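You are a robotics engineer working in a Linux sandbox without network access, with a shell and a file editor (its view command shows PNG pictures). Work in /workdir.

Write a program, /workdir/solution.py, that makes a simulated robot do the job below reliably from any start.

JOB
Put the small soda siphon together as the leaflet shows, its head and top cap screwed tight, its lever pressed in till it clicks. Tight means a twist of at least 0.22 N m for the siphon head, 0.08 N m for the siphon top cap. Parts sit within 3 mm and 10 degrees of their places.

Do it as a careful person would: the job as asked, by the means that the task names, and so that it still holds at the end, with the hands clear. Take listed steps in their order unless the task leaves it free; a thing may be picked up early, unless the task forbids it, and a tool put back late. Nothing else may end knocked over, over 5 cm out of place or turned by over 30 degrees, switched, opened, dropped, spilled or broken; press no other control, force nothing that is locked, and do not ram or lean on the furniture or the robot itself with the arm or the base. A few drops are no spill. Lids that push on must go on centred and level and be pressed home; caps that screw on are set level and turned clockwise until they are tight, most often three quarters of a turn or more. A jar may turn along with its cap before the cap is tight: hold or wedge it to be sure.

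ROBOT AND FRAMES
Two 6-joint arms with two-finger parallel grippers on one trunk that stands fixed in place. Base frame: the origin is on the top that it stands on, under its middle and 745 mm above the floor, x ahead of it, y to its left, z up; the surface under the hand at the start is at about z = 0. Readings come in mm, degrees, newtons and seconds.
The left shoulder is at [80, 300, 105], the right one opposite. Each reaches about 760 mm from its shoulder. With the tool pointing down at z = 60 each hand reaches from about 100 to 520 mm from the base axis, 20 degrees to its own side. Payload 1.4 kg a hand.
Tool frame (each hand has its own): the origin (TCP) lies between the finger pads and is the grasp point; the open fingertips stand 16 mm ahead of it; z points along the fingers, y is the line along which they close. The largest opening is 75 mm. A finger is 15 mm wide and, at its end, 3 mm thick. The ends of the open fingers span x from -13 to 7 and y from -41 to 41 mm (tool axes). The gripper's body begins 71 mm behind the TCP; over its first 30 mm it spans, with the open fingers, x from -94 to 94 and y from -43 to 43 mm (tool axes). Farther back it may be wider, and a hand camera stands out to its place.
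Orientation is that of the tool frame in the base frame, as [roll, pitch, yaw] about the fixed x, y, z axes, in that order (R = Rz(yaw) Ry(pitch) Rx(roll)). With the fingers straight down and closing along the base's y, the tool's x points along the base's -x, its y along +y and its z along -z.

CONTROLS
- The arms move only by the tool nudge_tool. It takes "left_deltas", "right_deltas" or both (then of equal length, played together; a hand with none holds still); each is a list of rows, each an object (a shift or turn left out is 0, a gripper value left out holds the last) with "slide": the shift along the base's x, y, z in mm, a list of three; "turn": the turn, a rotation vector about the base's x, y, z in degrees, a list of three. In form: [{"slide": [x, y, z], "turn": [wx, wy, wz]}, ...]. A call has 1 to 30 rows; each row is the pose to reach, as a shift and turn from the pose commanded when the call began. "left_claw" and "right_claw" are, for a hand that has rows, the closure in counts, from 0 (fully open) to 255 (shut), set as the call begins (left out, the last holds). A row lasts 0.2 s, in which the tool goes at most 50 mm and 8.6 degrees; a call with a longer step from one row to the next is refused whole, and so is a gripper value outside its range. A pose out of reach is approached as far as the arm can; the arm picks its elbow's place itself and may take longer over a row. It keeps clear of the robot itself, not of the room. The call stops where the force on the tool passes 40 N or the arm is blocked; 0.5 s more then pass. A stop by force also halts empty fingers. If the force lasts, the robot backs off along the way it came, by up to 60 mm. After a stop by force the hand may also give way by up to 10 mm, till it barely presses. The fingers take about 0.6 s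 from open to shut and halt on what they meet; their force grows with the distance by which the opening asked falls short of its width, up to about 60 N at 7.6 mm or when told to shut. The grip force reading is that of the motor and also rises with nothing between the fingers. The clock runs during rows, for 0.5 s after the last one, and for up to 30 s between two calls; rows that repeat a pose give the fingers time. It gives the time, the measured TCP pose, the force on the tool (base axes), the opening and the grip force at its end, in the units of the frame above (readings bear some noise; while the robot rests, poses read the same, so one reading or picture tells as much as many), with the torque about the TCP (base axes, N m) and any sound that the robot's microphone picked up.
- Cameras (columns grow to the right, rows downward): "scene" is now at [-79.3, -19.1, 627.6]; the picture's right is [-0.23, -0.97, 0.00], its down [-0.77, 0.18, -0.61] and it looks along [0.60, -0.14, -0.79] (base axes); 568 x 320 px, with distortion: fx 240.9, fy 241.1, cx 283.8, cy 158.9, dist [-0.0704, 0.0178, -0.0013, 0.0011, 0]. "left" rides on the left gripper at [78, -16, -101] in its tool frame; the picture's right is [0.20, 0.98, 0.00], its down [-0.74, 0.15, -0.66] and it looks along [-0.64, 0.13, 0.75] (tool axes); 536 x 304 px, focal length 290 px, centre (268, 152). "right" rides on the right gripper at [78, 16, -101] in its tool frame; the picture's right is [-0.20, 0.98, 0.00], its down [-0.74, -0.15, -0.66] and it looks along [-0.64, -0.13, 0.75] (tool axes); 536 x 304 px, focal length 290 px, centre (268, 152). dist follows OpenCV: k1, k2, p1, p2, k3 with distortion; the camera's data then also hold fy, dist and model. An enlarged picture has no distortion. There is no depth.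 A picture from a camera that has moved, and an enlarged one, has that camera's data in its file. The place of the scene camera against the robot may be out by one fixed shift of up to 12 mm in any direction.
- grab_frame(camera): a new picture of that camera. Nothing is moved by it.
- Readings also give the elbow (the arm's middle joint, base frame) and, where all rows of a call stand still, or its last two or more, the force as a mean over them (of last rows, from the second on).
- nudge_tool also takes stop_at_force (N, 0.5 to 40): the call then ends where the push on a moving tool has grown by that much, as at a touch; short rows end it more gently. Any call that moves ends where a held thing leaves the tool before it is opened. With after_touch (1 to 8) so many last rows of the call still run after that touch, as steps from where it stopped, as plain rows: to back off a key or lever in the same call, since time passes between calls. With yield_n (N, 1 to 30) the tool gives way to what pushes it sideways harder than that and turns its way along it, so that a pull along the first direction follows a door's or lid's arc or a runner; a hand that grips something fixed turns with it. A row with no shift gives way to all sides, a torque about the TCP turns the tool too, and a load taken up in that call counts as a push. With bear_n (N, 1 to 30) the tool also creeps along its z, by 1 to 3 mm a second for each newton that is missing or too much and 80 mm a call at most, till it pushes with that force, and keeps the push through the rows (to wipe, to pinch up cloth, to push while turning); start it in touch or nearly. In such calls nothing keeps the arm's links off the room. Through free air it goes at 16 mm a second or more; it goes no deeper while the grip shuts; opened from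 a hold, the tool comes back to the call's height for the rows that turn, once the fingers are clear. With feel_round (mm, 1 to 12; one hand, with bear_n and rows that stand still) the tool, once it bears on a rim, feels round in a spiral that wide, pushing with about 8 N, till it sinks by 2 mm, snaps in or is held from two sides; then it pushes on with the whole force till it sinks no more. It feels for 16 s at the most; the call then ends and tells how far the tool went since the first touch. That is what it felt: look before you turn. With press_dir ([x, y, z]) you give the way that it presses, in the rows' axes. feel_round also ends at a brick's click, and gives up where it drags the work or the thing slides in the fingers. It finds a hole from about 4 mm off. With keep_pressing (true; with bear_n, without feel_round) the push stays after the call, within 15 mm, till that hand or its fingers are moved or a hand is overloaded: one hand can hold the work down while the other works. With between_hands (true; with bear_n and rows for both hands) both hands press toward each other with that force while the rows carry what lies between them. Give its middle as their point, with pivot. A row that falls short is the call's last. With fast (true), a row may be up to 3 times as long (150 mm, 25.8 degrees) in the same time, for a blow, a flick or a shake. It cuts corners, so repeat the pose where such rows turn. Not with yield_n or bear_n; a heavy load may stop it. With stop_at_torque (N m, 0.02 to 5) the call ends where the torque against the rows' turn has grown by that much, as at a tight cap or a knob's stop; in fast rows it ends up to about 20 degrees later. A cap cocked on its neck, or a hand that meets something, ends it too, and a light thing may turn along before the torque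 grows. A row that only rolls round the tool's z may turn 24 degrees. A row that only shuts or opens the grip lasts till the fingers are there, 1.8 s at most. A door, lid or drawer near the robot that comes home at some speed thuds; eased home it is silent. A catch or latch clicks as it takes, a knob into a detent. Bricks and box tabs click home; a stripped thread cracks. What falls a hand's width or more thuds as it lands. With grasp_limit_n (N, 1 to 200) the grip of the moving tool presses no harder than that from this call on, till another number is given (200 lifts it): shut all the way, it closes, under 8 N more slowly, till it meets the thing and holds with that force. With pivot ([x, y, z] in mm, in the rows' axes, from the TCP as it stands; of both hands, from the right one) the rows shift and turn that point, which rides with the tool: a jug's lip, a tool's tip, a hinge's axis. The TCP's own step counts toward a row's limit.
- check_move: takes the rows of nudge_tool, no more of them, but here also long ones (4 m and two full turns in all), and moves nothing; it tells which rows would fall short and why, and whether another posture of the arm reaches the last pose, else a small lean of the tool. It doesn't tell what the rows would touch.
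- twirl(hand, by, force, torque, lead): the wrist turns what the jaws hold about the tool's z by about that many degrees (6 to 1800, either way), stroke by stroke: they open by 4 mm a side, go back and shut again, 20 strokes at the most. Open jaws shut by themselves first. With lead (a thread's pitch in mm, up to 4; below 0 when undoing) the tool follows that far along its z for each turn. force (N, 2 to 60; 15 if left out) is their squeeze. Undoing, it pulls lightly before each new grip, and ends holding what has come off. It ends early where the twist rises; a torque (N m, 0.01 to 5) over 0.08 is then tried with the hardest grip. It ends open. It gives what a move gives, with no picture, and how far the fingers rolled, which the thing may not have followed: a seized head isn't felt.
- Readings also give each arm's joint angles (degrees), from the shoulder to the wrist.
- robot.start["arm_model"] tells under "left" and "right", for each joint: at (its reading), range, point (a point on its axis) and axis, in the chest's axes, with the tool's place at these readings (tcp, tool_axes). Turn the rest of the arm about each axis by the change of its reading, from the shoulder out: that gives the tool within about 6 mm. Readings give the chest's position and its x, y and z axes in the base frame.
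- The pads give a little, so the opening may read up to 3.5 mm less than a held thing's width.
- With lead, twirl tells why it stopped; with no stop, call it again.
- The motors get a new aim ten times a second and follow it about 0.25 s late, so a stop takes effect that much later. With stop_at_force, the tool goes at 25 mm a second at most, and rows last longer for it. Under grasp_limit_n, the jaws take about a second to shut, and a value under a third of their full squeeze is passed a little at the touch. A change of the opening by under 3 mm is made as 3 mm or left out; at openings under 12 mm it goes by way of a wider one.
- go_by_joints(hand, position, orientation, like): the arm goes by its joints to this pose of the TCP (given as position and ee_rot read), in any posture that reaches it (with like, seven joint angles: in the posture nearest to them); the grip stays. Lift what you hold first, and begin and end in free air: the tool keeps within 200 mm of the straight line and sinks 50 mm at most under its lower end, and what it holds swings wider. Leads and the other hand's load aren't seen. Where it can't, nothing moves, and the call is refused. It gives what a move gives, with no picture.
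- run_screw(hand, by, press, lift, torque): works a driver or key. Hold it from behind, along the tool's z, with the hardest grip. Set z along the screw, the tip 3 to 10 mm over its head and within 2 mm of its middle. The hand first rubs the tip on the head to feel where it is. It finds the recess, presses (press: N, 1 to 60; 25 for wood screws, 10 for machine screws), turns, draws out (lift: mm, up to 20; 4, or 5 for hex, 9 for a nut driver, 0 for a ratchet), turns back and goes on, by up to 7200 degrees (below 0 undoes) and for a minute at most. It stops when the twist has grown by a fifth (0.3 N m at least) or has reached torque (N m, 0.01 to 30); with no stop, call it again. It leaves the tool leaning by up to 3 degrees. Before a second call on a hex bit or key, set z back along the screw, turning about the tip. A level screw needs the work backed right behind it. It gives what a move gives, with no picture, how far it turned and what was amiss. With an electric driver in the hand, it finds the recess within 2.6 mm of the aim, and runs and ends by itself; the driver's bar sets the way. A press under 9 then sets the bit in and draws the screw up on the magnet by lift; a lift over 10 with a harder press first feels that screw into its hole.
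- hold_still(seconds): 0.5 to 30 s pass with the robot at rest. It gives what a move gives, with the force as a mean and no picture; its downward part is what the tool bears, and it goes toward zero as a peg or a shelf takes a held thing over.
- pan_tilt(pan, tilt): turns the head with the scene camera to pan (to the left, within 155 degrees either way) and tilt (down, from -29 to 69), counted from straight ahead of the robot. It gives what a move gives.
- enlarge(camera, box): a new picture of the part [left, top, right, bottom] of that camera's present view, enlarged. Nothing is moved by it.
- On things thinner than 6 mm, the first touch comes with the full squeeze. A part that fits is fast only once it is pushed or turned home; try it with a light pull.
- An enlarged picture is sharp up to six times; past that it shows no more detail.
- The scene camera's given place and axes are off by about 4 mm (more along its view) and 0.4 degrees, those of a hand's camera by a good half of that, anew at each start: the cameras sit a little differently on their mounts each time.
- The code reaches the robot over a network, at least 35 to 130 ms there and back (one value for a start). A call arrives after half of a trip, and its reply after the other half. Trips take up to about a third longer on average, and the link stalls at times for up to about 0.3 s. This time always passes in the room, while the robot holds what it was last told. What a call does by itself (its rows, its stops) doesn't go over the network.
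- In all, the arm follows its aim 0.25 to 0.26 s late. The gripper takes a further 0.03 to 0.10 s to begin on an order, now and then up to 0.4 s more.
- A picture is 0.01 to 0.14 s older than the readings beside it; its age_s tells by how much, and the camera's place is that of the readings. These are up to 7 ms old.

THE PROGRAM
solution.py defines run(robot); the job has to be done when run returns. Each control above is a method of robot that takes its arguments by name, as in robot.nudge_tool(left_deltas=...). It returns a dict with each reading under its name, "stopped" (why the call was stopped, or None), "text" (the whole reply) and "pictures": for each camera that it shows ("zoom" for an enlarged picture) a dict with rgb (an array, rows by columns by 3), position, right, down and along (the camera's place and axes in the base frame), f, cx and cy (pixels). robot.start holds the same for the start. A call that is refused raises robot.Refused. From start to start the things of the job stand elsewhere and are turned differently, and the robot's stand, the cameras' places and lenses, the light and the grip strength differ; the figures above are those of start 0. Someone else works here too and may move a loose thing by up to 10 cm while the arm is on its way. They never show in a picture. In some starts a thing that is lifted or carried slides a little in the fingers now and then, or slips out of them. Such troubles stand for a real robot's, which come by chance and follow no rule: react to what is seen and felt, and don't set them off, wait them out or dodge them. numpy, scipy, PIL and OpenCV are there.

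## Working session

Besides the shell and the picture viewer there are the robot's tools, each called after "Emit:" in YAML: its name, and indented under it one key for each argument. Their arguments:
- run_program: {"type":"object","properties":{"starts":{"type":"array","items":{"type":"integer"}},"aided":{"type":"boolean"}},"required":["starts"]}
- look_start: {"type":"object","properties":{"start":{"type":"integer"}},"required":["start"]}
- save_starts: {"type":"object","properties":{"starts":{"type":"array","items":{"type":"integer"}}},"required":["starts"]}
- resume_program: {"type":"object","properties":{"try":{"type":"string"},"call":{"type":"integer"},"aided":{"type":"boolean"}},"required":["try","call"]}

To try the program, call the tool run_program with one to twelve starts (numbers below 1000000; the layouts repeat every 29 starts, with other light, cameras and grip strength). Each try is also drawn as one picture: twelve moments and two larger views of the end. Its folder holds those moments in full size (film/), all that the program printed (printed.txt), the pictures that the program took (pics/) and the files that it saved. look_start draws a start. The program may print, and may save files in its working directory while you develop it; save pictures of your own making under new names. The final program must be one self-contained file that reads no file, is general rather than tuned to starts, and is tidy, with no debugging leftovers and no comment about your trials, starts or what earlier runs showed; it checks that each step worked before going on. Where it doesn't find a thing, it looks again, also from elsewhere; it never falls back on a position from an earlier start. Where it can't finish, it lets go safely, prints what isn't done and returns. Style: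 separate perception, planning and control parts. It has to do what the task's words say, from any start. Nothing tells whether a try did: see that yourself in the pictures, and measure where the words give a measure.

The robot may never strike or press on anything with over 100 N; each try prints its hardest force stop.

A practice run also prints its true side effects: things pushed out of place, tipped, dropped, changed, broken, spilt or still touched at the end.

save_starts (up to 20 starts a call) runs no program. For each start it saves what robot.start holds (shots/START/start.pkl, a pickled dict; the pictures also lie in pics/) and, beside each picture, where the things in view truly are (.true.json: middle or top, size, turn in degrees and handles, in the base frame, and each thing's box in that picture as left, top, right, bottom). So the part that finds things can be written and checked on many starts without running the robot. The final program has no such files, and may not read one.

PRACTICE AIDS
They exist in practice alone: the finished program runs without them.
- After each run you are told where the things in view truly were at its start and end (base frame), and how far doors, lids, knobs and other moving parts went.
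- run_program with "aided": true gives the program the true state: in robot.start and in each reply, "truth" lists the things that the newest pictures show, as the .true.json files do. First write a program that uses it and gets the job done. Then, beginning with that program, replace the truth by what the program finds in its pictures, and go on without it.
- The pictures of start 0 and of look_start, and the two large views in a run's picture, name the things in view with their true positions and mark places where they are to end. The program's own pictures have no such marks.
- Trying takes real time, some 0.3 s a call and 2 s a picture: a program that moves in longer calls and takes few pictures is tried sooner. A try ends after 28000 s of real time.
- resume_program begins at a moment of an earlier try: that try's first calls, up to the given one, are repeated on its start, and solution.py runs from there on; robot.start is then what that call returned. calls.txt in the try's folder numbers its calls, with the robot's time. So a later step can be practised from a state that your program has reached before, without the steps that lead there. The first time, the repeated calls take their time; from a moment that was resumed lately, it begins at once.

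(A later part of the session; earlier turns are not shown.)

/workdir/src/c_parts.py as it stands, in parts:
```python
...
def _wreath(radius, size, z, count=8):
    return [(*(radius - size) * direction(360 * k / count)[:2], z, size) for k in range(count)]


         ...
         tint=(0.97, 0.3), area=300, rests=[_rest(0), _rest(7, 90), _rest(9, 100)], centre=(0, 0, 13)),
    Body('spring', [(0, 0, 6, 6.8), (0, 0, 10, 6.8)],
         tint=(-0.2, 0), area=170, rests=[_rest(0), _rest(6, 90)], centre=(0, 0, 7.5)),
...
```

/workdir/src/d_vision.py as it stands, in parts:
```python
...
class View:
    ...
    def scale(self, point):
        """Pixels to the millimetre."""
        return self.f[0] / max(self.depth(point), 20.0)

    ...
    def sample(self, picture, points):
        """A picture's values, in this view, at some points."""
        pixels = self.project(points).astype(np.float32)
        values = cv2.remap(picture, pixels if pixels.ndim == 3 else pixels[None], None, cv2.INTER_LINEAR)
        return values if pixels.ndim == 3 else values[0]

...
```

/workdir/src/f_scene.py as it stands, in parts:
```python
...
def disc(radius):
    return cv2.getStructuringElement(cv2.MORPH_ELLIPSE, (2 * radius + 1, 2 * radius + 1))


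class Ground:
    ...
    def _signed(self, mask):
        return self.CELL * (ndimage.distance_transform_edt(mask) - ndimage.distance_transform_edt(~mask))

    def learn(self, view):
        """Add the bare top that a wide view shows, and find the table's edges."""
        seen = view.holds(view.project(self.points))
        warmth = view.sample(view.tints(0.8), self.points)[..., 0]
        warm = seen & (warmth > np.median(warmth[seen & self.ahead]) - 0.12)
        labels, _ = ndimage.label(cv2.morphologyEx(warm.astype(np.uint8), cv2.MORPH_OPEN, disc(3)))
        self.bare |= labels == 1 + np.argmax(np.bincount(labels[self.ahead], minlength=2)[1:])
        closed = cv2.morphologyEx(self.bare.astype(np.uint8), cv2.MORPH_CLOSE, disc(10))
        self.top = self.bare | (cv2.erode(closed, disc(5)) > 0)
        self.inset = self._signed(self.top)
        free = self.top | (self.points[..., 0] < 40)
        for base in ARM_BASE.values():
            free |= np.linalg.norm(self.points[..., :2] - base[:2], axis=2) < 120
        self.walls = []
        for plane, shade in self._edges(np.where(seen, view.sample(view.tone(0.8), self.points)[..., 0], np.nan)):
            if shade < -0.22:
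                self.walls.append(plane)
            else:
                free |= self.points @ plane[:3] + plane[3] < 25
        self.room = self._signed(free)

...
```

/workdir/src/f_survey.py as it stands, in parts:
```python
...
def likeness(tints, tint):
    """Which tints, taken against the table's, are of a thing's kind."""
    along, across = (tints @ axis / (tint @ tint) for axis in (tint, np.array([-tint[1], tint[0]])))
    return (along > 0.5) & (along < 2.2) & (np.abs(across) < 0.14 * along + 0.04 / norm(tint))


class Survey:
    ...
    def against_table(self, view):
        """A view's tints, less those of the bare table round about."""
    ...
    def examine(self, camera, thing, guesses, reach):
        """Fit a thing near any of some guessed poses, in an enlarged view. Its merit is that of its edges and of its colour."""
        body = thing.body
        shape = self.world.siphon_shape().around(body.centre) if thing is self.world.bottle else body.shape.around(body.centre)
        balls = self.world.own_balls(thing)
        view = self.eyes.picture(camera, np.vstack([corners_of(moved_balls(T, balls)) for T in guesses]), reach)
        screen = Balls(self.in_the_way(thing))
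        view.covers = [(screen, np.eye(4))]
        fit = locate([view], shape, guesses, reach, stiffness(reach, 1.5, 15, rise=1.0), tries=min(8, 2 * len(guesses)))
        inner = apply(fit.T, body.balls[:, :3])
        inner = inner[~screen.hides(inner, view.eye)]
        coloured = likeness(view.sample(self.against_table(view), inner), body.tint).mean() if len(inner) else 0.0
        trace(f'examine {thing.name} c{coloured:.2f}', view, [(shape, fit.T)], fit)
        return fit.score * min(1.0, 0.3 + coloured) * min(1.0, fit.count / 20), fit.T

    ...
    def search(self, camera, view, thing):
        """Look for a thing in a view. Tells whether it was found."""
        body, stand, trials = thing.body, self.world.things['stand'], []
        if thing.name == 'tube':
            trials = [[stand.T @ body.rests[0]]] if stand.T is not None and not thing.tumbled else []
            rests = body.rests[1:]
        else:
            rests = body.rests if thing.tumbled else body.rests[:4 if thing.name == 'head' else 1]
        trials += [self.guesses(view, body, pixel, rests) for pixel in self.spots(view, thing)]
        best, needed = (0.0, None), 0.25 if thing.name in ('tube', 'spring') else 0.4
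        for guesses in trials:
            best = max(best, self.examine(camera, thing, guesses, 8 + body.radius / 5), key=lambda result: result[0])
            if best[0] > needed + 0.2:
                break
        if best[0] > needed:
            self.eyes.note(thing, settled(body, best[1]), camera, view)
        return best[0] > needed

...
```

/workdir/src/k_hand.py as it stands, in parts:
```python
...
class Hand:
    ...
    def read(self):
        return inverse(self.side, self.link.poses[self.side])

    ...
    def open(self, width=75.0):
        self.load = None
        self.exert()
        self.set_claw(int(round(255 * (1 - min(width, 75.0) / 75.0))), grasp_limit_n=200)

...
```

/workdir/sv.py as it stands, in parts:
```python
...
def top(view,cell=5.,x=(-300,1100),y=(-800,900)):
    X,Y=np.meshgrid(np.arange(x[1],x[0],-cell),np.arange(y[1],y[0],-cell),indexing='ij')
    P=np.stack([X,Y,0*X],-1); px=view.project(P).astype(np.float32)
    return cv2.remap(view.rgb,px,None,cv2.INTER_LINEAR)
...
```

```bash
cd /workdir; cat src/k_hand.py src/m_moves.py src/x_dev.py
```

```text
# =====================================================================================
# Control: the link to the robot and the two hands
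# =====================================================================================

class Trouble(Exception):
    """A step has gone wrong. It can be tried again after a new look."""


class Link:
    """The robot's tools, and the newest readings that they gave."""

    def __init__(self, robot):
        self.robot = robot
        self.note(robot.start)

    def note(self, reply):
        self.readings = reply
        self.poses = {side: read_pose(side, reply) for side in SIDES}

    def call(self, tool, **arguments):
        try:
            reply = getattr(self.robot, tool)(**arguments)
        except self.robot.Refused as refusal:
            raise Trouble(f'{tool} was refused: {refusal}') from None
        if 'clock' in reply:
            self.note(reply)
        return reply


def eased(costs):
    """Indices into a path, whose steps cost so many rows each, for rows that start and end gently."""
    total = np.cumsum(np.r_[0.0, costs])
    count = 1
    while True:
        k = np.arange(count) + 0.75
        rates = np.minimum(1.0, np.minimum(k, k[::-1]) / 2.0)
        if rates.sum() >= total[-1]:
            return np.interp(np.cumsum(rates) / rates.sum() * total[-1], total + 1e-9 * np.arange(len(total)), np.arange(len(total)))
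        count += 1


class Hand:
    """An arm with its gripper. Poses are true ones, as far as the calibration knows; the aim is the joints' command."""

    PLAY = 0.11

    def __init__(self, link, model):
        self.link, self.model, self.side = link, model, model.side
        self.aim = self.read
        self.play = 0.0
        self.claw = 0
        self.load = None
        self.push, self.push_point, self.twist = np.zeros(3), np.zeros(3), 0.0

    @property
    def read(self):
        return inverse(self.side, self.link.poses[self.side])

    @property
    def joints(self):
        return self.read + (self.play, 0, 0, 0, 0, 0)

    @property
    def pose(self):
        return self.model.true_pose(self.joints)

    @property
    def opening(self):
        return self.link.readings[self.side + '_grip_width']

    @property
    def force(self):
        return np.array(self.link.readings[self.side + '_contact_force'], float)

    @property
    def torque(self):
        return np.array(self.link.readings[self.side + '_wrist_torque'], float)

    @property
    def lag(self):
        """How far the TCP is from where its aim should hold it: large where something is in the way."""
        return self.link.poses[self.side][:3, 3] - forward(self.side, self.aim - self.lead(self.read))[:3, 3]

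    def lead(self, joints):
        """How far the aim must be ahead of the soft joints for the hand's push and its twist about the upright."""
        if not self.push.any() and not self.twist:
            return np.zeros(6)
        return levers(self.side, joints, self.push_point) @ np.r_[self.push, 0, 0, self.twist] / JOINT_SPRING

    def exert(self, up=0.0, point=(0, 0, 0), twist=0.0):
        """From the next move on, push upward with so many newtons at a point of the tool's frame, and twist."""
        self.push, self.push_point, self.twist = up * EZ, np.array(point, float), twist

    def effort(self, point=(0, 0, 0), twisting=False):
        """The force with which a point of the tool's frame pushes on the room, and the twist, by the strain of the joints."""
        A = levers(self.side, self.read, point)[:, [0, 1, 2, 5] if twisting else [0, 1, 2]]
        strain = (self.aim - self.read) * JOINT_SPRING
        return np.linalg.lstsq(A / JOINT_FRICTION[:, None], strain / JOINT_FRICTION, rcond=None)[0]

    def balls(self, opening=None):
        own = hand_balls(self.side, self.opening if opening is None else opening)
        return own if self.load is None else np.vstack([own, moved_balls(self.load.in_hand, self.load.body.balls)])

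    def arm_balls(self, joints=None):
        """The balls of the whole arm as it stands, or in some postures."""
        centres, radii = arm_balls(self.model, self.joints if joints is None else joints, self.balls())
        return np.c_[centres.reshape(-1, 3), np.tile(radii, len(centres))]

    def joints_for(self, T):
        joints = self.model.joints_for(T)
        if joint_margin(joints) < -1:
            raise Trouble(f'the {self.side} hand cannot reach its goal')
        return joints

    def send(self, aims, **options):
        """One call, with a row for each aim. Gives the reply."""
        start, before = forward(self.side, self.aim), self.read[0]
        rows = [{'slide': (T[:3, 3] - start[:3, 3]).tolist(), 'turn': rotvec(T[:3, :3] @ start[:3, :3].T).tolist()}
                for T in (forward(self.side, aim) for aim in aims)]
        reply = self.link.call('nudge_tool', **{self.side + '_deltas': rows}, **options)
        for swing in np.diff([before] + [aim[0] + before - self.aim[0] for aim in aims[:-1]] + [self.read[0]]):
            self.play = float(np.clip(self.play - swing, -self.PLAY, self.PLAY))
        self.aim = self.read if reply['stopped'] or 'bear_n' in options else aims[-1]
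        return reply

    def follow(self, path, speed=36.0, turn=7.5, **options):
        """Run through a dense path of aims at so many millimetres and degrees a row. Gives why it stopped, or None."""
        path = np.array(path)
        poses = [forward(self.side, aim) for aim in path]
        costs = np.array([max(np.divide(gap(a, b), (speed, turn))) for a, b in zip(poses, poses[1:])])
        costs = np.maximum(costs, np.abs(np.diff(path, axis=0)).max(1) / 10.0)
        calls = math.ceil(costs.sum() / 24 + 1e-6)
        ends = np.minimum(np.searchsorted(np.cumsum(costs), costs.sum() * np.arange(1, calls + 1) / calls) + 1, len(costs))
        for first, last in zip(np.r_[0, ends[:-1]], ends):
            at = first + eased(costs[first:last])
            stopped = self.send(np.stack([np.interp(at, np.arange(len(path)), q) for q in path.T], 1), **options)['stopped']
            if stopped:
                return stopped
        return None

    def require(self, stopped):
        if stopped:
            raise Trouble(f'the {self.side} hand was stopped: {stopped}')

    def travel(self, corners, speed=36.0):
        """Follow a planned path through free air."""
        path = np.vstack([between_joints(a, b, 8.0)[1:] for a, b in zip(corners, corners[1:])])
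        self.require(self.follow([self.aim] + [joints + self.lead(joints) for joints in path], speed))
        if norm(self.lag) > 9:
            self.send([self.aim])
        if norm(self.lag) > 9:
            self.aim = self.read
            raise Trouble(f'the {self.side} hand fell short of its goal')

    def sweep(self, poses, keep_lag=False, **options):
        """Go through closely spaced poses. The joints' present lag is kept, or fades out."""
        lag = self.aim - self.joints - self.lead(self.joints)
        fade = np.ones(len(poses)) if keep_lag else np.linspace(1, 0, len(poses) + 1)[1:]
        path = [self.joints_for(T) for T in poses]
        return self.follow([self.aim] + [q + self.lead(q) + lag * share for q, share in zip(path, fade)], **options)

    def line(self, goal, speed=12.0, keep_lag=False):
        start = self.pose
        count = 1 + int(max(np.divide(gap(start, goal), (5.0, 2.0))))
        self.require(self.sweep([blend(start, goal, (k + 1) / count) for k in range(count)], keep_lag, speed=speed, turn=5.0))

    def correct(self, goal, gain=1.0):
        self.require(self.send([self.aim + gain * (self.joints_for(goal) - self.joints)])['stopped'])

    def miss(self, goal, point=(0, 0, 0)):
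        """From a point of the tool's frame to where it would be with the hand at the goal."""
        return apply(goal, point) - apply(self.pose, point)

    def reach(self, goal, point=(0, 0, 0), across=0.6, rise=1.0, tries=5, speed=12.0):
        """Go to a pose in a straight line, and creep till a point of the tool's frame is that near to its place."""
        if max(np.divide(gap(self.pose, goal), (4.0, 2.0))) > 1:
            self.line(goal, speed)
        for attempt in range(tries):
            miss = self.miss(goal, point)
            if norm(miss[:2]) <= across and abs(miss[2]) <= rise and gap(self.pose, goal)[1] < 0.8:
                break
            if norm(self.lag) > 7:
                if norm(miss) > 4:
                    raise Trouble(f'the {self.side} hand is held back')
                return self.line(self.pose)
            self.correct(goal, 1.0 if attempt < 2 else 0.75)

    def set_claw(self, counts, **options):
        self.claw = counts
        return self.send([self.aim], **{self.side + '_claw': counts}, **options)

    def relax(self):
        """Stop pushing, and stay."""
        self.exert()
        self.line(self.pose, 8.0)

    def open(self, width=75.0):
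        self.load = None
        self.exert()
        self.set_claw(int(round(255 * (1 - min(width, 75.0) / 75.0))), grasp_limit_n=200)

    def close(self, force):
        """Shut the fingers with that force, and wait till they rest. Gives the opening."""
        self.set_claw(255, grasp_limit_n=force)
        for _ in range(4):
            before = self.opening
            self.send([self.aim])
            if abs(self.opening - before) < 0.5:
                break
        return self.opening


# =====================================================================================
# Control: moving through the room, picking up and putting down
# =====================================================================================

class Mover:
    """The two arms at work among the things."""

    def __init__(self, robot):
        self.link = Link(robot)
        self.world = World()
        self.calibration = Calibration()
        self.hands = {side: Hand(self.link, self.calibration.models[side]) for side in SIDES}
        self.eyes = Eyes(self.link, self.hands, self.calibration, self.world)
        self.planner = Planner(self.world, self.hands)

    def partner(self, hand):
        return self.hands[other(hand.side)]

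    def rise(self, hand, height=285.0):
        """Straight up from whatever is between the fingers, leaning no more than the wrist needs."""
        start, lean, poses = hand.pose, 0.0, []
        axis = direction(heading(start[:3, 3] - ARM_BASE[hand.side]) - 90)
        for z in np.arange(start[2, 3] + 5, height, 5.0):
            while True:
                T = pose((*start[:2, 3], z), rot(axis * lean) @ start[:3, :3])
                if joint_margin(hand.model.joints_for(T)) > 3 or lean > 60:
                    break
                lean += 0.5
            poses.append(T)
        if poses:
            hand.require(hand.sweep(poses, speed=25.0))

    def go(self, hand, goal, ignore=(), margin=22.0, speed=36.0):
        """Take an arm to a posture on a free path. The other arm makes way if it has to."""
        partner = self.partner(hand)
        if partner.load is None and self.planner.space(hand, ignore=ignore).gaps(goal)[0, -2] < 12:
            self.rest(partner, self.planner.arm_obstacle(hand, goal))
        for wanted in (margin, margin / 2):
            path = plan_path(self.planner.space(hand, ignore=ignore), hand.joints, goal, wanted)
            if path is not None:
                return hand.travel(path, speed)
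        raise Trouble(f'no free path for the {hand.side} arm')

    def rest(self, hand, shun=None):
        goal = self.planner.rests(hand, shun)
        if np.abs(goal - hand.joints).max() > 4:
            path = plan_path(self.planner.space(hand), hand.joints, goal, 22.0) or plan_path(self.planner.space(hand), hand.joints, goal, 8.0)
            if path is None:
                raise Trouble(f'the {hand.side} arm cannot get out of the way')
            hand.travel(path)

    def pick(self, thing, site, sides=SIDES):
        """Pick a thing up from the table in a way that suits its place in the siphon. Gives the hand."""
        part = thing.part
        for _ in range(4):
            options = self.planner.picks(thing, site, sides)
            if not options:
                raise Trouble(f'no way to grip the {thing.name}')
            merit, hand, grasp = options[0]
            print('pick', thing.name, hand.side, len(options), merit, hand.model.joints_for(thing.T @ grasp))
            hand.open(open_width(part))
            self.go(hand, hand.joints_for(backed(thing.T @ grasp, 70 if part.name == 'bottle' else 50)))
            planned = thing.T
            if not self.eyes.sight(hand, thing):
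                raise Trouble(f'the {thing.name} is not where it was')
            if np.all(np.less(gap(planned, thing.T), (25, 20))):
                break
        hand.line(backed(thing.T @ grasp, 45 if part.name == 'bottle' else 22))
        if not self.eyes.sight(hand, thing, 5):
            raise Trouble(f'the {thing.name} is not where it was')
        hand.reach(thing.T @ grasp, part.depth, across=0.7, rise=0.7, speed=8)
        state(hand, 'at grasp')
        in_hand = inv(hand.pose) @ thing.T
        if part.name == 'seal':
            hand.open(24.5)
            hand.send([hand.aim])
            opening = hand.opening
            in_hand = in_hand @ pose(rotation=rot_z(heading(in_hand[1, :3]) - 90))
            thing.shape = Squashed(part.shape, opening / part.width)
        else:
            opening = hand.close(part.squeeze)
        state(hand, 'closed')
        if not part.width - 5 < opening < part.width + 3:
            hand.open(open_width(part))
            hand.line(backed(hand.pose, 40))
            raise Trouble(f'the grip on the {thing.name} failed')
        thing.in_hand = shifted(in_hand, -EY * apply(in_hand, part.grip)[1])
        hand.load, thing.T, thing.landmark = thing, None, None
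        hand.exert(part.weight, apply(thing.in_hand, part.centre))
        hand.line(shifted(hand.pose, EZ * (60 if part.name == 'tube' else 25)), speed=8)
        state(hand, 'lifted')
        self.eyes.inspect(hand)
        return hand


class Mating:
    """A held part on its way into the siphon: heights are those of its foot."""

    def __init__(self, mover, hand, seat):
        self.mover, self.hand, self.thing, self.part, self.rotation = mover, hand, hand.load, hand.load.part, seat[:3, :3]
        self.bottle, self.eyes = mover.world.bottle, mover.eyes
        self.bias = np.zeros(3)

    def tool(self, height):
        return pose(self.bottle.T[:3, 3] + height * EZ - self.bias, self.rotation) @ inv(self.thing.in_hand)

    @property
    def foot(self):
        return (self.hand.pose @ self.thing.in_hand)[:3, 3] + self.bias - self.bottle.T[:3, 3]

    def hover(self, height, across=0.5):
        hand = self.hand
        hand.reach(self.tool(height), self.thing.in_hand[:3, 3], across=across)
        self.height, self.lag = height, hand.aim - hand.joints - hand.lead(hand.joints)

    def measure(self, cameras, reach=4.0):
        """See how the part truly hangs over the siphon. Tells whether that worked."""
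        held = self.hand.pose @ self.thing.in_hand
        T = self.eyes.compare(self.hand, cameras, self.part.entry, shifted(held, self.bias), reach)
        if T is not None:
            held = self.hand.pose @ self.thing.in_hand
            self.bias = T[:3, 3] - held[:3, 3]
            rotation = align(held[:3, 2], T[:3, 2]) @ held[:3, :3] if self.part.round else T[:3, :3]
            self.thing.in_hand = inv(self.hand.pose) @ pose(held[:3, 3], rotation)
            print('  foot', self.foot, 'bias', self.bias)
        return T is not None

    def sink(self, height, speed=6.0):
        """Straight down or up from a hover, with the joints' lag as it was there."""
        hand = self.hand
        heights = np.linspace(self.height, height, 2 + int(abs(height - self.height) / 4))
        path = [hand.joints_for(self.tool(z)) for z in heights]
        self.height = height
        hand.require(hand.follow([hand.aim] + [q + hand.lead(q) + self.lag for q in path[1:]], speed))

    def straighten(self):
        """Put the measured offset of a long part's foot down to a slant in the fingers."""
        T = self.hand.pose @ self.thing.in_hand
        grip = apply(T, self.part.grip)
        self.thing.in_hand = inv(self.hand.pose) @ turned(T, align(T[:3, 3] - grip, T[:3, 3] + self.bias - grip), grip)
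        self.bias = self.bias * EZ


import pickle, os, builtins
np.set_printoptions(precision=2, suppress=True, linewidth=200)
_f = open('out.txt', 'w')
def print(*a, **k):
    builtins.print(*a, file=_f, flush=True, **k)
os.makedirs('tr', exist_ok=True); _n = [0]
def trace(tag, view, items, fit=None):
    _n[0] += 1; k = 1.5
    im = cv2.resize(view.rgb[..., ::-1], None, fx=k, fy=k, interpolation=cv2.INTER_CUBIC)
    for shape, T in items:
        e = Edges(view, shape, T, spacing=6)
        if len(e):
            for p in e.pixels(T)[0]: cv2.circle(im, tuple(int(v) for v in np.round(((p+.5)*k-.5)*16)), 14, (0,255,0), -1, cv2.LINE_AA, 4)
    text = f'{_n[0]} {tag}' + (f' {fit.score:.2f} n{fit.count:.0f}' if fit else '')
    cv2.putText(im, text, (3, 18), 0, 0.6, (0,255,255), 2); cv2.imwrite(f'tr/{_n[0]:03d}.jpg', im)
    pickle.dump(dict(tag=tag, rgb=view.rgb, frame=view.frame, f=view.f, centre=view.centre, dist=view.dist, poses=[T for _, T in items], covers=[T for _, T in view.covers], fit=fit and (fit.score, fit.T)), open(f'tr/{_n[0]:03d}.pkl', 'wb'))
    print('  #', text, *([fit.position, 'axis', np.degrees(fit.axis[:2])] if fit else []))
NAMES = {'bottle':'small siphon bottle','seal':'neck seal','tube':'dip tube','head':'siphon head','plunger':'valve plunger','lever':'siphon lever','spring':'valve spring','cap':'siphon top cap'}
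def state(hand, tag=''):
    r = hand.link.readings
    print(f'{tag} t{r["clock"]} {hand.side} p', hand.pose[:3,3], 'lag', hand.lag, 'E', hand.effort(twisting=True), 'F', hand.force, 'M', hand.torque, 'w', hand.opening, r[hand.side+'_grip_force'], r['stopped'] if 'stopped' in r else '', {k: v for k, v in r.items() if not k.startswith(('left', 'right', 'chest', 'head pan', 'clock', 'text', 'pictures', 'stopped', 'truth'))})
def truth_all(job):
    T = {}
    for pan in (25, -25):
        job.link.call('pan_tilt', pan=pan, tilt=55); T.update({t['name']: t for t in job.link.call('grab_frame', camera='scene')['truth']})
    return T
def truth_survey(job, wall):
    T = truth_all(job); w = job.world; w.fixtures = [(Planes(wall), 10)]
    for n, t in T.items():
        c = t['centre']; s = t['size']
        if 'leaflet' in n or 'box' in n:
            b = box(-s[0]/2, s[0]/2, -s[1]/2, s[1]/2, -50, s[2]); w.fixtures.append((Planes(b.planes, pose((c[0], c[1], 0), rot_z(t['yaw']))), 5))
        if 'stand' in n: w.stand = np.array(c)
    for n, full in NAMES.items():
        if full not in T: print('no truth', n); continue
        t = T[full]; c = np.array(t['centre']); th = w.things[n]; print(n, t)
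        if n == 'lever': R = rot_z(t['yaw']); th.place(pose(c - R @ (26.4, 0, 7), R), 4)
        elif n == 'head': th.place(pose(c - (0, 0, 13)), 4)
        else: th.place(pose((c[0], c[1], t['foot_top_z'][0])), 4)
    return T
_calls = [0]; _call = Link.call
def _counted(self, tool, **a):
    r = _call(self, tool, **a); _calls[0] += 1
    if r.get('sound') or r.get('heard') or 'hear' in r.get('text', '').lower() or 'sound' in r.get('text', '').lower(): print('  SOUND', _calls[0], [l for l in r['text'].split('\n') if 'hear' in l.lower() or 'sound' in l.lower()])
    return r
Link.call = _counted
def _cls(name): return globals()[name]
class _P(pickle.Pickler):
    def persistent_id(s, o):
        if isinstance(o, type) and globals().get(o.__name__) is o and o.__module__ == Link.__module__: return ('cls', o.__name__)
        if isinstance(o, Part): return ('part', o.name)
        if o is s.robot: return ('robot', 0)
class _U(pickle.Unpickler):
    def persistent_load(s, k): return globals()[k[1]] if k[0] == 'cls' else PARTS[k[1]] if k[0] == 'part' else s.robot
def checkpoint(m, tag, extra=None):
    m.link.call('hold_still', seconds=0.5)
    for v in m.eyes.whole.values(): v._tone = {}
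    with open(f'ck_{tag}.pkl', 'wb') as f:
        p = _P(f); p.robot = m.link.robot; p.dump((m, extra, _calls[0]))
    print('CHECKPOINT', tag, 'call', _calls[0])
def restore(robot, run, tag):
    import glob
    with open(glob.glob(f'/workdir/runs/{run}*/ck_{tag}.pkl')[0], 'rb') as f:
        u = _U(f); u.robot = robot; m, extra, _calls[0] = u.load()
    for th in m.world.things.values():
        if not isinstance(th.shape, Squashed): th.shape = th.part.shape
    return m if extra is None else (m, extra)
def snap(m, name, point, size=25, tag='snap'):
    trace(tag, m.eyes.picture(name, [point - size * EZ, point + size * EZ], 5), [])
def upgrade(m):
    if not hasattr(m.eyes, 'drift'): m.eyes.drift = {name: np.zeros(3) for name in m.eyes.whole}
def tru(m, *names):
    T = {t['name']: t for t in m.link.call('grab_frame', camera='scene')['truth']}
    for n in names: print('TRUTH', T.get(NAMES[n], n))
def find_head(m):
    th = m.world.things['head']; c = th.T[:3, 3] + (0, 0, 13); S = th.part.shape.around((19.5, 0, 29.5))
    v = m.eyes.picture('scene', [c - 40 * EY, c + 40 * EY, c + 40 * EX, c - 40 * EX], 15)
    G = []
    for R in RESTS['head']:
        for yaw in range(0, 360, 15):
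            T = pose(rotation=rot_z(yaw)) @ R; T[:2, 3] += (c - apply(T, S.middle))[:2]; G.append(T)
    f = locate([v], S, G, 20, stiffness(15, 1, 15), tries=8); trace('head', v, [(S, f.T)], f)
    mid = apply(f.T, S.middle); T = shifted(f.T, c - mid); th.place(T, 6)
def start_job(robot, wall):
    m = Mover(robot)
    for h in m.hands.values(): m.rise(h); print(m.eyes.measure_mount(h), m.eyes.mounts[h.side][:3,3])
    for h in m.hands.values(): h.travel([h.joints, np.array([(55 if h.side=='left' else 0),-25,90,55,0,0.])])
    truth_survey(m, wall); m.link.call('pan_tilt',pan=0,tilt=55); m.eyes.picture('scene'); find_head(m)
    return m
def move_bottle(m, site):
    b=m.world.bottle
    real=m.planner.matings; m.planner.matings=lambda h,p,*a: [(0,None)] if p.name=='bottle' else real(h,p,*a)
    h=m.pick(b,site); del m.planner.matings
    B=h.pose@b.in_hand; print(B)
    goal=pose(site+EZ*25,upright(B,(0,0,0))[:3,:3])
    h.line(goal@inv(b.in_hand),speed=20); state(h,'carried'); assert m.eyes.inspect(h)
    for z in (5,0,-3):
        h.line(pose(site+EZ*z,goal[:3,:3])@inv(b.in_hand),speed=6); state(h,f'z{z}'); print((h.pose@b.in_hand)[:3,2:].T)
    h.relax(); state(h,'relaxed')
    b.place(upright(h.pose@b.in_hand,(0,0,0)),2); b.T[2,3]=0
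    h.open(75); h.line(backed(h.pose,55)); assert m.eyes.sight(h,b); print(b.T)
def present(m, h, spins=None):
    w=m.world; b=w.bottle; th=h.load; part=th.part
    M=Mating(m,h,m.planner.matings(h,part,th.in_hand,b.T[:3,3],spins)[0][1])
    m.go(h,h.joints_for(M.tool(part.entry+14)),ignore=('stand',) if part.name=='tube' else ())
    m.eyes.inspect(h)
    if part.name!='tube': m.eyes.sight(h,b)
    o=m.partner(h); P=b.T[:3,3]+EZ*(part.entry+3)
    L=m.planner.lookouts(o,P,0 if part.name=='tube' else heading(h.pose[:3,2]),m.planner.arm_obstacle(h,np.array([h.joints_for(M.tool(z)) for z in np.linspace(part.entry+14,part.seat,4)]))); print(len(L),L[0])
    o.open(75); m.go(o,L[0][1]); assert m.eyes.sight(o,b)
    M.cams=[o.side,'scene'] if part.name=='tube' else [h.side,o.side]
    M.hover(part.entry+8); print(M.measure(M.cams)); M.hover(part.entry+3,.3); print(M.measure(M.cams)); M.hover(part.entry+3,.3)
    return M
def lower(m, M, heights, look=True):
    h=M.hand; P=m.world.bottle.T[:3,3]+EZ*M.part.entry
    for z in heights:
        M.sink(z); state(h,f'z{z}'); print('   foot',M.foot)
        if look: snap(m,other(h.side),P,24,f'z{z}')
        if h.lag[2]>7: break
def let_go(m, M, width=None):
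    h=M.hand; th=M.thing
    h.relax(); h.open(width or open_width(M.part)); th.shape=th.part.shape; h.line(backed(h.pose,30))
    m.world.fitted[th.name]=pose((0,0,M.part.seat),m.world.bottle.T[:3,:3].T@M.rotation)
    m.eyes.sight(h,m.world.bottle,5); tru(m,th.name,'bottle')
_log = open('log.pkl', 'wb'); _send = Hand.send
def _logged(self, aims, **o):
    a0, q0 = self.aim, self.read; r = _send(self, aims, **o)
    pickle.dump(dict(side=self.side, a0=a0, q0=q0, aims=np.array(aims), q=self.read, F=self.force, M=self.torque, load=self.load and self.load.name, stopped=r['stopped'], o=o, w=self.opening, t=r['clock']), _log); _log.flush()
    return r
Hand.send = _logged
def hold(m, o, busy):
    b=m.world.bottle
    H=m.planner.holds(o,b.T[:3,3],busy); print('holds',[(round(a),round(heading(T[:3,2]))) for a,T in H])
    G=inv(b.T)@H[0][1]; o.open(75)
    m.go(o,o.joints_for(shifted(b.T@G,-55*(b.T@G)[:3,2]+8*EZ)))
    m.eyes.sight(o,b); o.reach(b.T@G,speed=8,across=.5); state(o,'holder there'); print(o.close(40)); o.relax(); state(o,'holding')
def tz(m,name):
    T = {t['name']: t for t in m.link.call('grab_frame', camera='scene')['truth']}
    t=T.get(NAMES[name]); bb=T.get(NAMES['bottle']); print('      T',t and (t['centre'],t['yaw'],t['tilt'],t['foot_top_z']),bb and (bb['centre'],bb['yaw'],bb['tilt']))
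def arc(h,T0,c,a0,a1,pitch=0,**o):
    n=int(abs(a1-a0)/2)+1
    return h.sweep([shifted(turned(T0,rot_z(a),c),EZ*pitch*a/360) for a in np.linspace(a0,a1,n+1)[1:]],**o)
def spin_of(h,T0): return rotvec(h.pose[:3,:3]@T0[:3,:3].T)[2]
```

```bash
cd /workdir; cat sv.py sv2.py sv3.py; cat exp.py; cat tr.py last.sh
```

```text
exec(open('off.py').read())
NAMES = {'bottle':'small siphon bottle','seal':'neck seal','tube':'dip tube','head':'siphon head','plunger':'valve plunger','lever':'siphon lever','spring':'valve spring','cap':'siphon top cap'}
def datasets():
    ds=sorted(glob.glob('/workdir/runs/03[78]_start*'),key=lambda d:int(d.split('start')[1])%29)
    for d in ds:
        D=pickle.load(open(d+'/survey.pkl','rb')); D['n']=int(d.split('start')[1]); D['S']={s['tag']:s for s in D['shots']}
        yield D
def top(view,cell=5.,x=(-300,1100),y=(-800,900)):
    X,Y=np.meshgrid(np.arange(x[1],x[0],-cell),np.arange(y[1],y[0],-cell),indexing='ij')
    P=np.stack([X,Y,0*X],-1); px=view.project(P).astype(np.float32)
    return cv2.remap(view.rgb,px,None,cv2.INTER_LINEAR)
if __name__=='__main__':
    ims=[]
    for D in datasets():
        im=top(View(D['S']['wide0']['pic']))[...,::-1].copy(); cv2.putText(im,str(D['n']),(3,15),0,.5,(0,255,255),1); ims.append(im)
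    mont(ims,'tmp/a.png',5,1)
exec(open('sv.py').read().split("if __name__")[0])
import time
class Replay:
    """serves stored pictures; a zoom is the stored zoom that best covers the box"""
    class Refused(Exception): pass
    def __init__(s,D): s.D=D; s.start=D['start']; s.wide=View(D['S']['wide0']['pic']); s.n=0
    def grab_frame(s,camera): return dict(pictures={'scene':s.D['S']['wide0']['pic']})
    def enlarge(s,camera,box):
        s.n+=1; c=np.array([(box[0]+box[2])/2,(box[1]+box[3])/2]); P=s.wide.eye+800*s.wide.ray(c); best=None
        for t,sh in s.D['S'].items():
            if t.startswith('wide'): continue
            v=View(sh['pic']); p=v.project(P); m=np.max(np.abs(p-v.size/2)/(v.size/2)); w=536*241/v.f[0]
            cost=max(m-.55,0)*4+abs(math.log(w/(box[2]-box[0])))
            if best is None or cost<best[0]: best=(cost,sh['pic'])
        return dict(pictures={'zoom':best[1]})
LOG=[]
def trace(tag,view,items,fit=None): LOG.append((tag,view,items,fit))
def surveyed(D,verbose=False):
    r=Replay(D); link=Link(r); cal=Calibration(); w=World(); hands={s:Hand(link,cal.models[s]) for s in SIDES}; eyes=Eyes(link,hands,cal,w)
    w.ground.learn(eyes.whole['scene'])
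    for s in SIDES: link.poses[s]=forward(s,D['S']['wide0']['q'][s]); link.readings[s+'_grip_width']=75
    S=Survey(eyes); LOG.clear(); t=time.time(); miss=S.find('scene',list(w.things.values()))
    if verbose:
        print(D['n'],f'{time.time()-t:.1f}s',r.n,'missing',[m.name for m in miss],'walls',[p.round(2).tolist() for p in w.ground.walls],'gone',[t.name for t in S.vanished()])
        print('    ',' '.join(f"{t.split()[1]}:{t.split()[2][1:]}/{f.score:.2f}" for t,v,i,f in LOG))
        off=[]
        for n,th in w.things.items():
            tr=D['truth'].get(NAMES.get(n,'tube stand'))
            if th.T is not None and tr:
                c=apply(th.T,{'head':(19.5,0,29.5),'lever':(26.4,0,7),'tube':(0,0,88)}.get(n,(0,0,0))); off.append((n,c[:2]-tr['centre'][:2]))
                if n=='lever' and abs(wrap(heading(th.T[:3,0])-tr['yaw']))>4: print('    lever yaw',wrap(heading(th.T[:3,0])-tr['yaw']))
        m=np.median([o for n,o in off],0); print('     shift',m,[(n,(o-m).round()) for n,o in off if norm(o-m)>5])
    return w,hands,eyes
if __name__=='__main__':
    ims=[]
    for D in datasets():
        if len(sys.argv)>1 and str(D['n']) not in sys.argv[1:]: continue
        w,hands,eyes=surveyed(D,True); g=w.ground
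        im=eyes.whole['scene'].sample(eyes.whole['scene'].rgb,g.points).copy(); im[g.room<0]//=3
        for p in g.walls: im[g.points@p[:3]+p[3]<0,0]=120
        for th in w.loose():
            for b in w.balls_of(th): cv2.circle(im,tuple(int(a) for a in ((b[:2]-g.CORNER)/5)[::-1]),int(b[3]/5),(0,255,0),1)
        ims.append(np.ascontiguousarray(im[::-1,::-1,::-1][20:,15:-15]))
    mont(ims,'tmp/a.png',5,1)
exec(open('sv2.py').read().split("if __name__=='__main__':\n    ims")[0])
want=[a.split(':') for a in sys.argv[1:]]; ims=[]
for D in datasets():
    names=[b for a,b in want if a==str(D['n'])]
    if not names: continue
    surveyed(D)
    for tag,v,items,fit in LOG:
        if tag.split()[1] in names and fit.count>0:
            im=v.rgb[...,::-1].copy()
            for s,T in items:
                for p in Edges(v,s,T,spacing=5).pixels(T)[0]: cv2.circle(im,tuple(int(a) for a in np.round(p*16)),12,(0,255,0),-1,cv2.LINE_AA,4)
            cv2.putText(im,f"{D['n']} {tag} {fit.score:.2f} {fit.position.round()}",(3,15),0,.5,(0,255,255),1); ims.append(im)
mont(ims[:12],'tmp/a.png',3,1)
def run(robot):
    m = Mover(robot); data = dict(start=robot.start, shots=[]); T={}
    for h in m.hands.values(): m.rise(h); print(m.eyes.measure_mount(h), m.eyes.mounts[h.side][:3,3])
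    def keep(tag, reply):
        data['shots'].append(dict(tag=tag, pic=list(reply['pictures'].values())[0], q={s: h.joints for s, h in m.hands.items()})); T.update({t['name']:t for t in reply['truth']})
    for h in m.hands.values(): h.travel([h.joints, np.array([0,-20,40,85,0,0.])])
    for pan in (50, -50, 0):
        m.link.call('pan_tilt', pan=pan, tilt=55); keep(f'wide{pan}', m.link.call('grab_frame', camera='scene'))
    for j,y in enumerate((40,125,210)):
        for i,x in enumerate((40,195,350)):
            keep(f'tile{j}{i}', m.link.call('enlarge', camera='scene', box=[x,y,x+178,y+101]))
    v=View(data['shots'][2]['pic'])
    for n,full in NAMES.items():
        if full in T:
            c=np.clip(v.project(np.array(T[full]['centre'],float)),(45,26),(523,294))
            keep(n, m.link.call('enlarge', camera='scene', box=[c[0]-44.7,c[1]-25.3,c[0]+44.7,c[1]+25.3]))
    data['truth']=T
    pickle.dump(data, open('survey.pkl', 'wb'))
import sys,glob
from mont import mont
run=sorted(glob.glob('/workdir/runs/*'))[-1] if sys.argv[1]=='-' else sorted(glob.glob(f'/workdir/runs/{sys.argv[1]}*'))[0]
ns=[]
for a in sys.argv[4:]:
    if '-' in a: x,y=a.split('-'); ns+=range(int(x),int(y)+1)
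    else: ns.append(int(a))
fs=[f for n in ns for f in glob.glob(f'{run}/tr/{n:03d}.jpg')]
mont(fs,'/workdir/tmp/a.png',int(sys.argv[2]),float(sys.argv[3]),label=False)
ls -d /workdir/runs/* | tail -${1:-1}
```

```bash
cd /workdir; python3 - <<'E'
import re
def sub(f,a,b):
    s=open(f).read(); assert s.count(a)==1,(f,a,s.count(a)); open(f,'w').write(s.replace(a,b))
sub('src/c_parts.py',"[(0, 0, 6, 6.8), (0, 0, 10, 6.8)]","_wreath(7, 2.5, 2.5, 6) + _wreath(7, 2.5, 7.5, 6) + _wreath(7, 2.5, 12.5, 6)")
sub('src/f_scene.py',"self.inset = self._signed(self.top)","self.inset = self._signed(np.pad(self.top[1:-1, 1:-1], 1))")
sub('src/f_survey.py',"0.25 if thing.name in ('tube', 'spring') else 0.4\n","0.25 if thing.name in ('tube', 'spring') else 0.3\n")
sub('src/f_survey.py',"needed + 0.2:","needed + 0.25:")
sub('src/f_survey.py',"""        coloured = likeness(view.sample(self.against_table(view), inner), body.tint).mean() if len(inner) else 0.0
""","""        patches = cv2.dilate(likeness(self.against_table(view), body.tint).astype(np.float32), disc(math.ceil(view.scale(fit.position))))
        coloured = view.sample(patches, inner).mean() if len(inner) else 0.0
""")
E
cat off.py; python3 sv2.py 2>&1 | cut -c1-260
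```

```text
import glob,pickle,sys
for _f in sorted(glob.glob('/workdir/src/[a-w]_*.py')): exec(compile(open(_f).read(),_f,'exec'))
from mont import mont
np.set_printoptions(precision=2,suppress=True,linewidth=200)
def trace(*a,**k): pass
class Fake:
    def __init__(s,n=15): s.start=pickle.load(open(f'/workdir/shots/{n}/start.pkl','rb'))
0 2.2s 9 missing [] walls [[0.02, 1.0, -0.0, 417.13]] gone []
     bottle:0.92/0.78 stand:0.75/0.53 tube:0.94/0.77 head:0.93/0.72 cap:1.00/0.92 lever:1.00/0.75 seal:1.00/0.89 plunger:1.00/0.83 spring:1.00/0.56
     shift [-7.28  4.08] []
1 2.6s 10 missing [] walls [[-0.71, 0.7, -0.0, 526.18]] gone []
     bottle:0.96/0.65 stand:0.95/0.54 tube:0.85/0.74 head:0.11/0.55 head:0.91/0.74 cap:1.00/0.88 lever:1.00/0.71 seal:1.00/0.81 plunger:1.00/0.86 spring:1.00/0.65
     shift [-6.1  -2.12] []
2 2.2s 9 missing [] walls [[-1.0, 0.01, -0.0, 737.99]] gone []
     bottle:0.79/0.68 stand:1.00/0.47 tube:0.85/0.66 head:1.00/0.59 cap:1.00/0.85 lever:1.00/0.82 seal:1.00/0.82 plunger:1.00/0.85 spring:1.00/0.56
     shift [11.16 -3.34] []
3 2.4s 9 missing [] walls [[-1.0, -0.0, 0.0, 670.0]] gone []
     bottle:0.61/0.38 stand:0.98/0.54 tube:0.84/0.65 head:1.00/0.39 cap:1.00/0.63 lever:1.00/0.66 seal:1.00/0.72 plunger:1.00/0.78 spring:1.00/0.59
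     shift [4.35 4.  ] [('bottle', array([ 8., -2.])), ('tube', array([-4., -8.])), ('head', array([  3., -10.])), ('seal', array([-3., -5.]))]
4 3.6s 11 missing [] walls [[-1.0, -0.01, 0.0, 661.19]] gone []
     bottle:0.96/0.46 stand:0.94/0.43 tube:0.80/0.69 head:0.98/0.50 head:0.61/0.16 head:0.30/0.40 cap:1.00/0.84 lever:1.00/0.76 seal:1.00/0.74 plunger:1.00/0.81 spring:1.00/0.61
     shift [-10.18  -5.94] [('bottle', array([-5., -1.])), ('tube', array([-6., -4.]))]
5 2.7s 11 missing ['lever'] walls [[-0.71, 0.71, -0.0, 523.26]] gone []
     bottle:0.75/0.50 stand:0.81/0.44 tube:0.85/0.70 head:0.11/0.57 head:0.71/0.63 cap:1.00/0.81 lever:0.36/0.27 lever:0.00/0.46 seal:1.00/0.76 plunger:1.00/0.80 spring:1.00/0.57
     shift [-4.14 -4.05] []
6 2.5s 9 missing [] walls [[0.01, 1.0, -0.0, 410.52]] gone []
     bottle:0.79/0.48 stand:0.97/0.64 tube:0.84/0.74 head:0.94/0.68 cap:1.00/0.78 lever:1.00/0.76 seal:1.00/0.85 plunger:1.00/0.82 spring:1.00/0.59
     shift [ 0.89 12.97] []
7 2.8s 12 missing [] walls [[-0.71, 0.71, -0.0, 463.15]] gone []
     bottle:0.80/0.59 stand:0.91/0.59 tube:0.83/0.75 head:1.00/0.58 cap:1.00/0.75 lever:0.00/0.00 lever:1.00/0.47 lever:0.00/0.00 lever:1.00/0.36 seal:1.00/0.80 plunger:1.00/0.77 spring:1.00/0.54
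    lever yaw 5.707192809657073
     shift [-10.49   8.64] [('lever', array([6., 0.]))]
8 2.3s 10 missing [] walls [[-0.71, 0.71, -0.0, 466.69]] gone []
     bottle:0.91/0.72 stand:0.97/0.62 tube:0.76/0.67 head:0.97/0.70 cap:1.00/0.89 lever:1.00/0.70 seal:0.00/0.00 seal:1.00/0.92 plunger:1.00/0.78 spring:1.00/0.61
     shift [-3.68 10.23] []
9 2.2s 9 missing [] walls [[-1.0, -0.0, 0.0, 730.0]] gone []
     bottle:0.96/0.61 stand:0.83/0.48 tube:0.85/0.56 head:0.87/0.67 cap:1.00/0.77 lever:1.00/0.76 seal:1.00/0.87 plunger:1.00/0.82 spring:1.00/0.54
     shift [-1.38 -8.56] []
39 2.2s 10 missing [] walls [[-1.0, -0.02, 0.0, 633.66]] gone []
     bottle:0.75/0.64 stand:0.97/0.61 tube:0.85/0.81 head:0.82/0.61 cap:1.00/0.90 lever:1.00/0.81 seal:0.89/0.84 plunger:1.00/0.84 spring:0.84/0.18 spring:1.00/0.57
     shift [4.64 3.35] []
40 2.3s 9 missing [] walls [[-0.71, 0.7, -0.0, 476.42]] gone []
     bottle:1.00/0.38 stand:0.97/0.62 tube:0.85/0.70 head:0.97/0.49 cap:1.00/0.74 lever:1.00/0.70 seal:1.00/0.76 plunger:1.00/0.76 spring:1.00/0.56
     shift [-7.65 -9.29] [('bottle', array([-7., -8.])), ('tube', array([-8., -5.]))]
41 1.8s 8 missing ['spring'] walls [[-0.71, 0.7, -0.0, 469.58]] gone []
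     bottle:0.97/0.47 stand:1.00/0.48 tube:0.81/0.71 head:0.80/0.65 cap:1.00/0.80 lever:1.00/0.81 seal:1.00/0.76 plunger:1.00/0.76
     shift [-17.3  -6.3] [('bottle', array([-4., -5.])), ('tube', array([-8., -2.])), ('head', array([-8., -2.]))]
42 2.3s 9 missing [] walls [[-1.0, -0.0, 0.0, 720.0]] gone []
     bottle:0.96/0.38 stand:0.83/0.49 tube:0.82/0.63 head:0.83/0.53 cap:1.00/0.78 lever:1.00/0.77 seal:1.00/0.83 plunger:1.00/0.83 spring:1.00/0.56
     shift [-0.89  2.5 ] [('bottle', array([0., 6.]))]
43 2.3s 9 missing [] walls [[-0.71, 0.71, -0.0, 530.33]] gone []
     bottle:1.00/0.50 stand:0.82/0.54 tube:0.85/0.73 head:1.00/0.63 cap:1.00/0.86 lever:1.00/0.79 seal:1.00/0.79 plunger:1.00/0.82 spring:1.00/0.63
     shift [ -7.98 -10.96] [('tube', array([-6., -1.]))]
44 2.4s 9 missing [] walls [[-1.0, -0.0, 0.0, 720.0]] gone []
     bottle:1.00/0.56 stand:0.95/0.63 tube:0.85/0.61 head:1.00/0.59 cap:1.00/0.82 lever:1.00/0.81 seal:0.99/0.81 plunger:1.00/0.82 spring:1.00/0.66
     shift [-4.53  3.22] [('bottle', array([-5., -0.]))]
45 2.1s 9 missing [] walls [[-0.71, 0.7, -0.0, 547.19]] gone []
     bottle:0.92/0.61 stand:0.95/0.67 tube:0.85/0.80 head:1.00/0.66 cap:1.00/0.90 lever:1.00/0.79 seal:1.00/0.88 plunger:1.00/0.70 spring:1.00/0.58
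     shift [  0.46 -13.49] []
46 2.5s 10 missing [] walls [[-0.71, 0.7, -0.0, 526.26]] gone []
     bottle:0.79/0.76 stand:0.97/0.62 tube:1.00/0.81 head:0.00/0.00 head:0.96/0.72 cap:1.00/0.88 lever:1.00/0.78 seal:0.89/0.81 plunger:1.00/0.83 spring:1.00/0.59
     shift [3.14 8.06] []
47 2.2s 10 missing [] walls [[-0.71, 0.7, -0.0, 536.44]] gone []
     bottle:1.00/0.65 stand:0.97/0.59 tube:0.80/0.73 head:0.83/0.63 cap:1.00/0.89 lever:1.00/0.74 seal:0.00/0.00 seal:1.00/0.87 plunger:1.00/0.83 spring:1.00/0.56
     shift [-4.81 -7.91] [('seal', array([-4., -6.]))]
48 2.1s 9 missing [] walls [[-0.71, 0.71, -0.0, 487.9]] gone []
     bottle:0.96/0.63 stand:0.81/0.50 tube:0.85/0.73 head:0.96/0.72 cap:1.00/0.87 lever:1.00/0.80 seal:1.00/0.85 plunger:1.00/0.69 spring:1.00/0.63
     shift [ -1.86 -13.47] []
```

View /workdir/tmp/a.png

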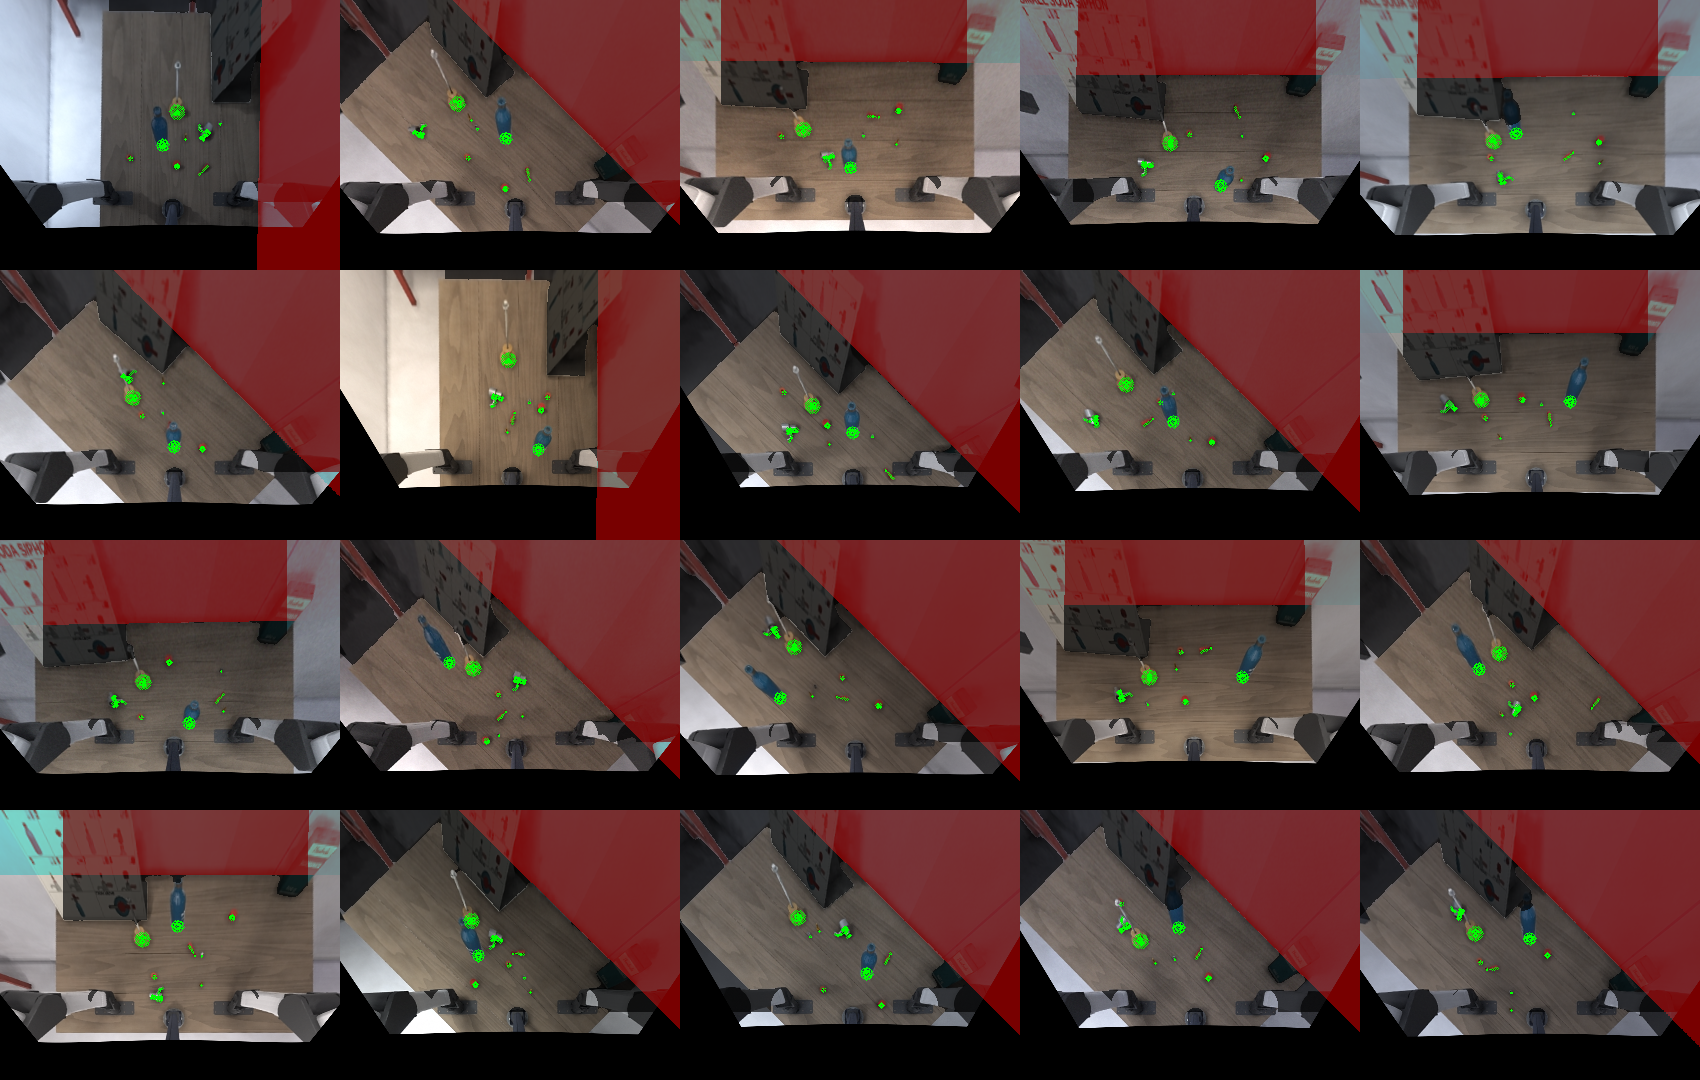

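```bash
cd /workdir; ls; ls bak runs | head -80; ls runs/030* | head -20
```

```text
__pycache__
bak
build.sh
dev.py
exp.py
exp_off.py
last.sh
lg.py
m1.py
m10.py
m11.py
m12.py
m2.py
m3.py
m4.py
m5.py
m6.py
m7.py
m8.py
m9.py
m9b.py
mont.py
off.py
pics
plot.py
runs
shots
solution.py
src
start0
sv.py
sv2.py
sv3.py
t1.py
t2.py
t3.py
t4.py
t5.py
t6.py
t7.py
t8.py
tmp
tr.py
v1.py
v2.py
v3.py
v4.py
bak:
src_023
src_ctx3

runs:
002_start0
003_start0
004_start4
005_start0
006_start15
007_start10
007_start13
007_start15
008_start13
008_start15
009_start13
009_start15
010_start15
011_start15
012_start15
013_start15
014_start15
015_start15
016_start15
017_start15
018_start15
019_start15
020_start15
021_start15
022_start15
023_start15
024_start15
025_start15
026_start15
027_start15
028_start15
029_start15
030_start15
031_start15
032_start15
033_start15
034_start15
035_start15
036_start0
036_start1
036_start2
037_start0
037_start1
037_start2
037_start3
037_start4
037_start5
037_start6
037_start7
037_start8
037_start9
038_start39
038_start40
038_start41
038_start42
038_start43
038_start44
038_start45
038_start46
038_start47
038_start48
calls.txt
ck_n.pkl
film
film.png
log.pkl
out.txt
pics
printed.txt
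solution.py
tr
```

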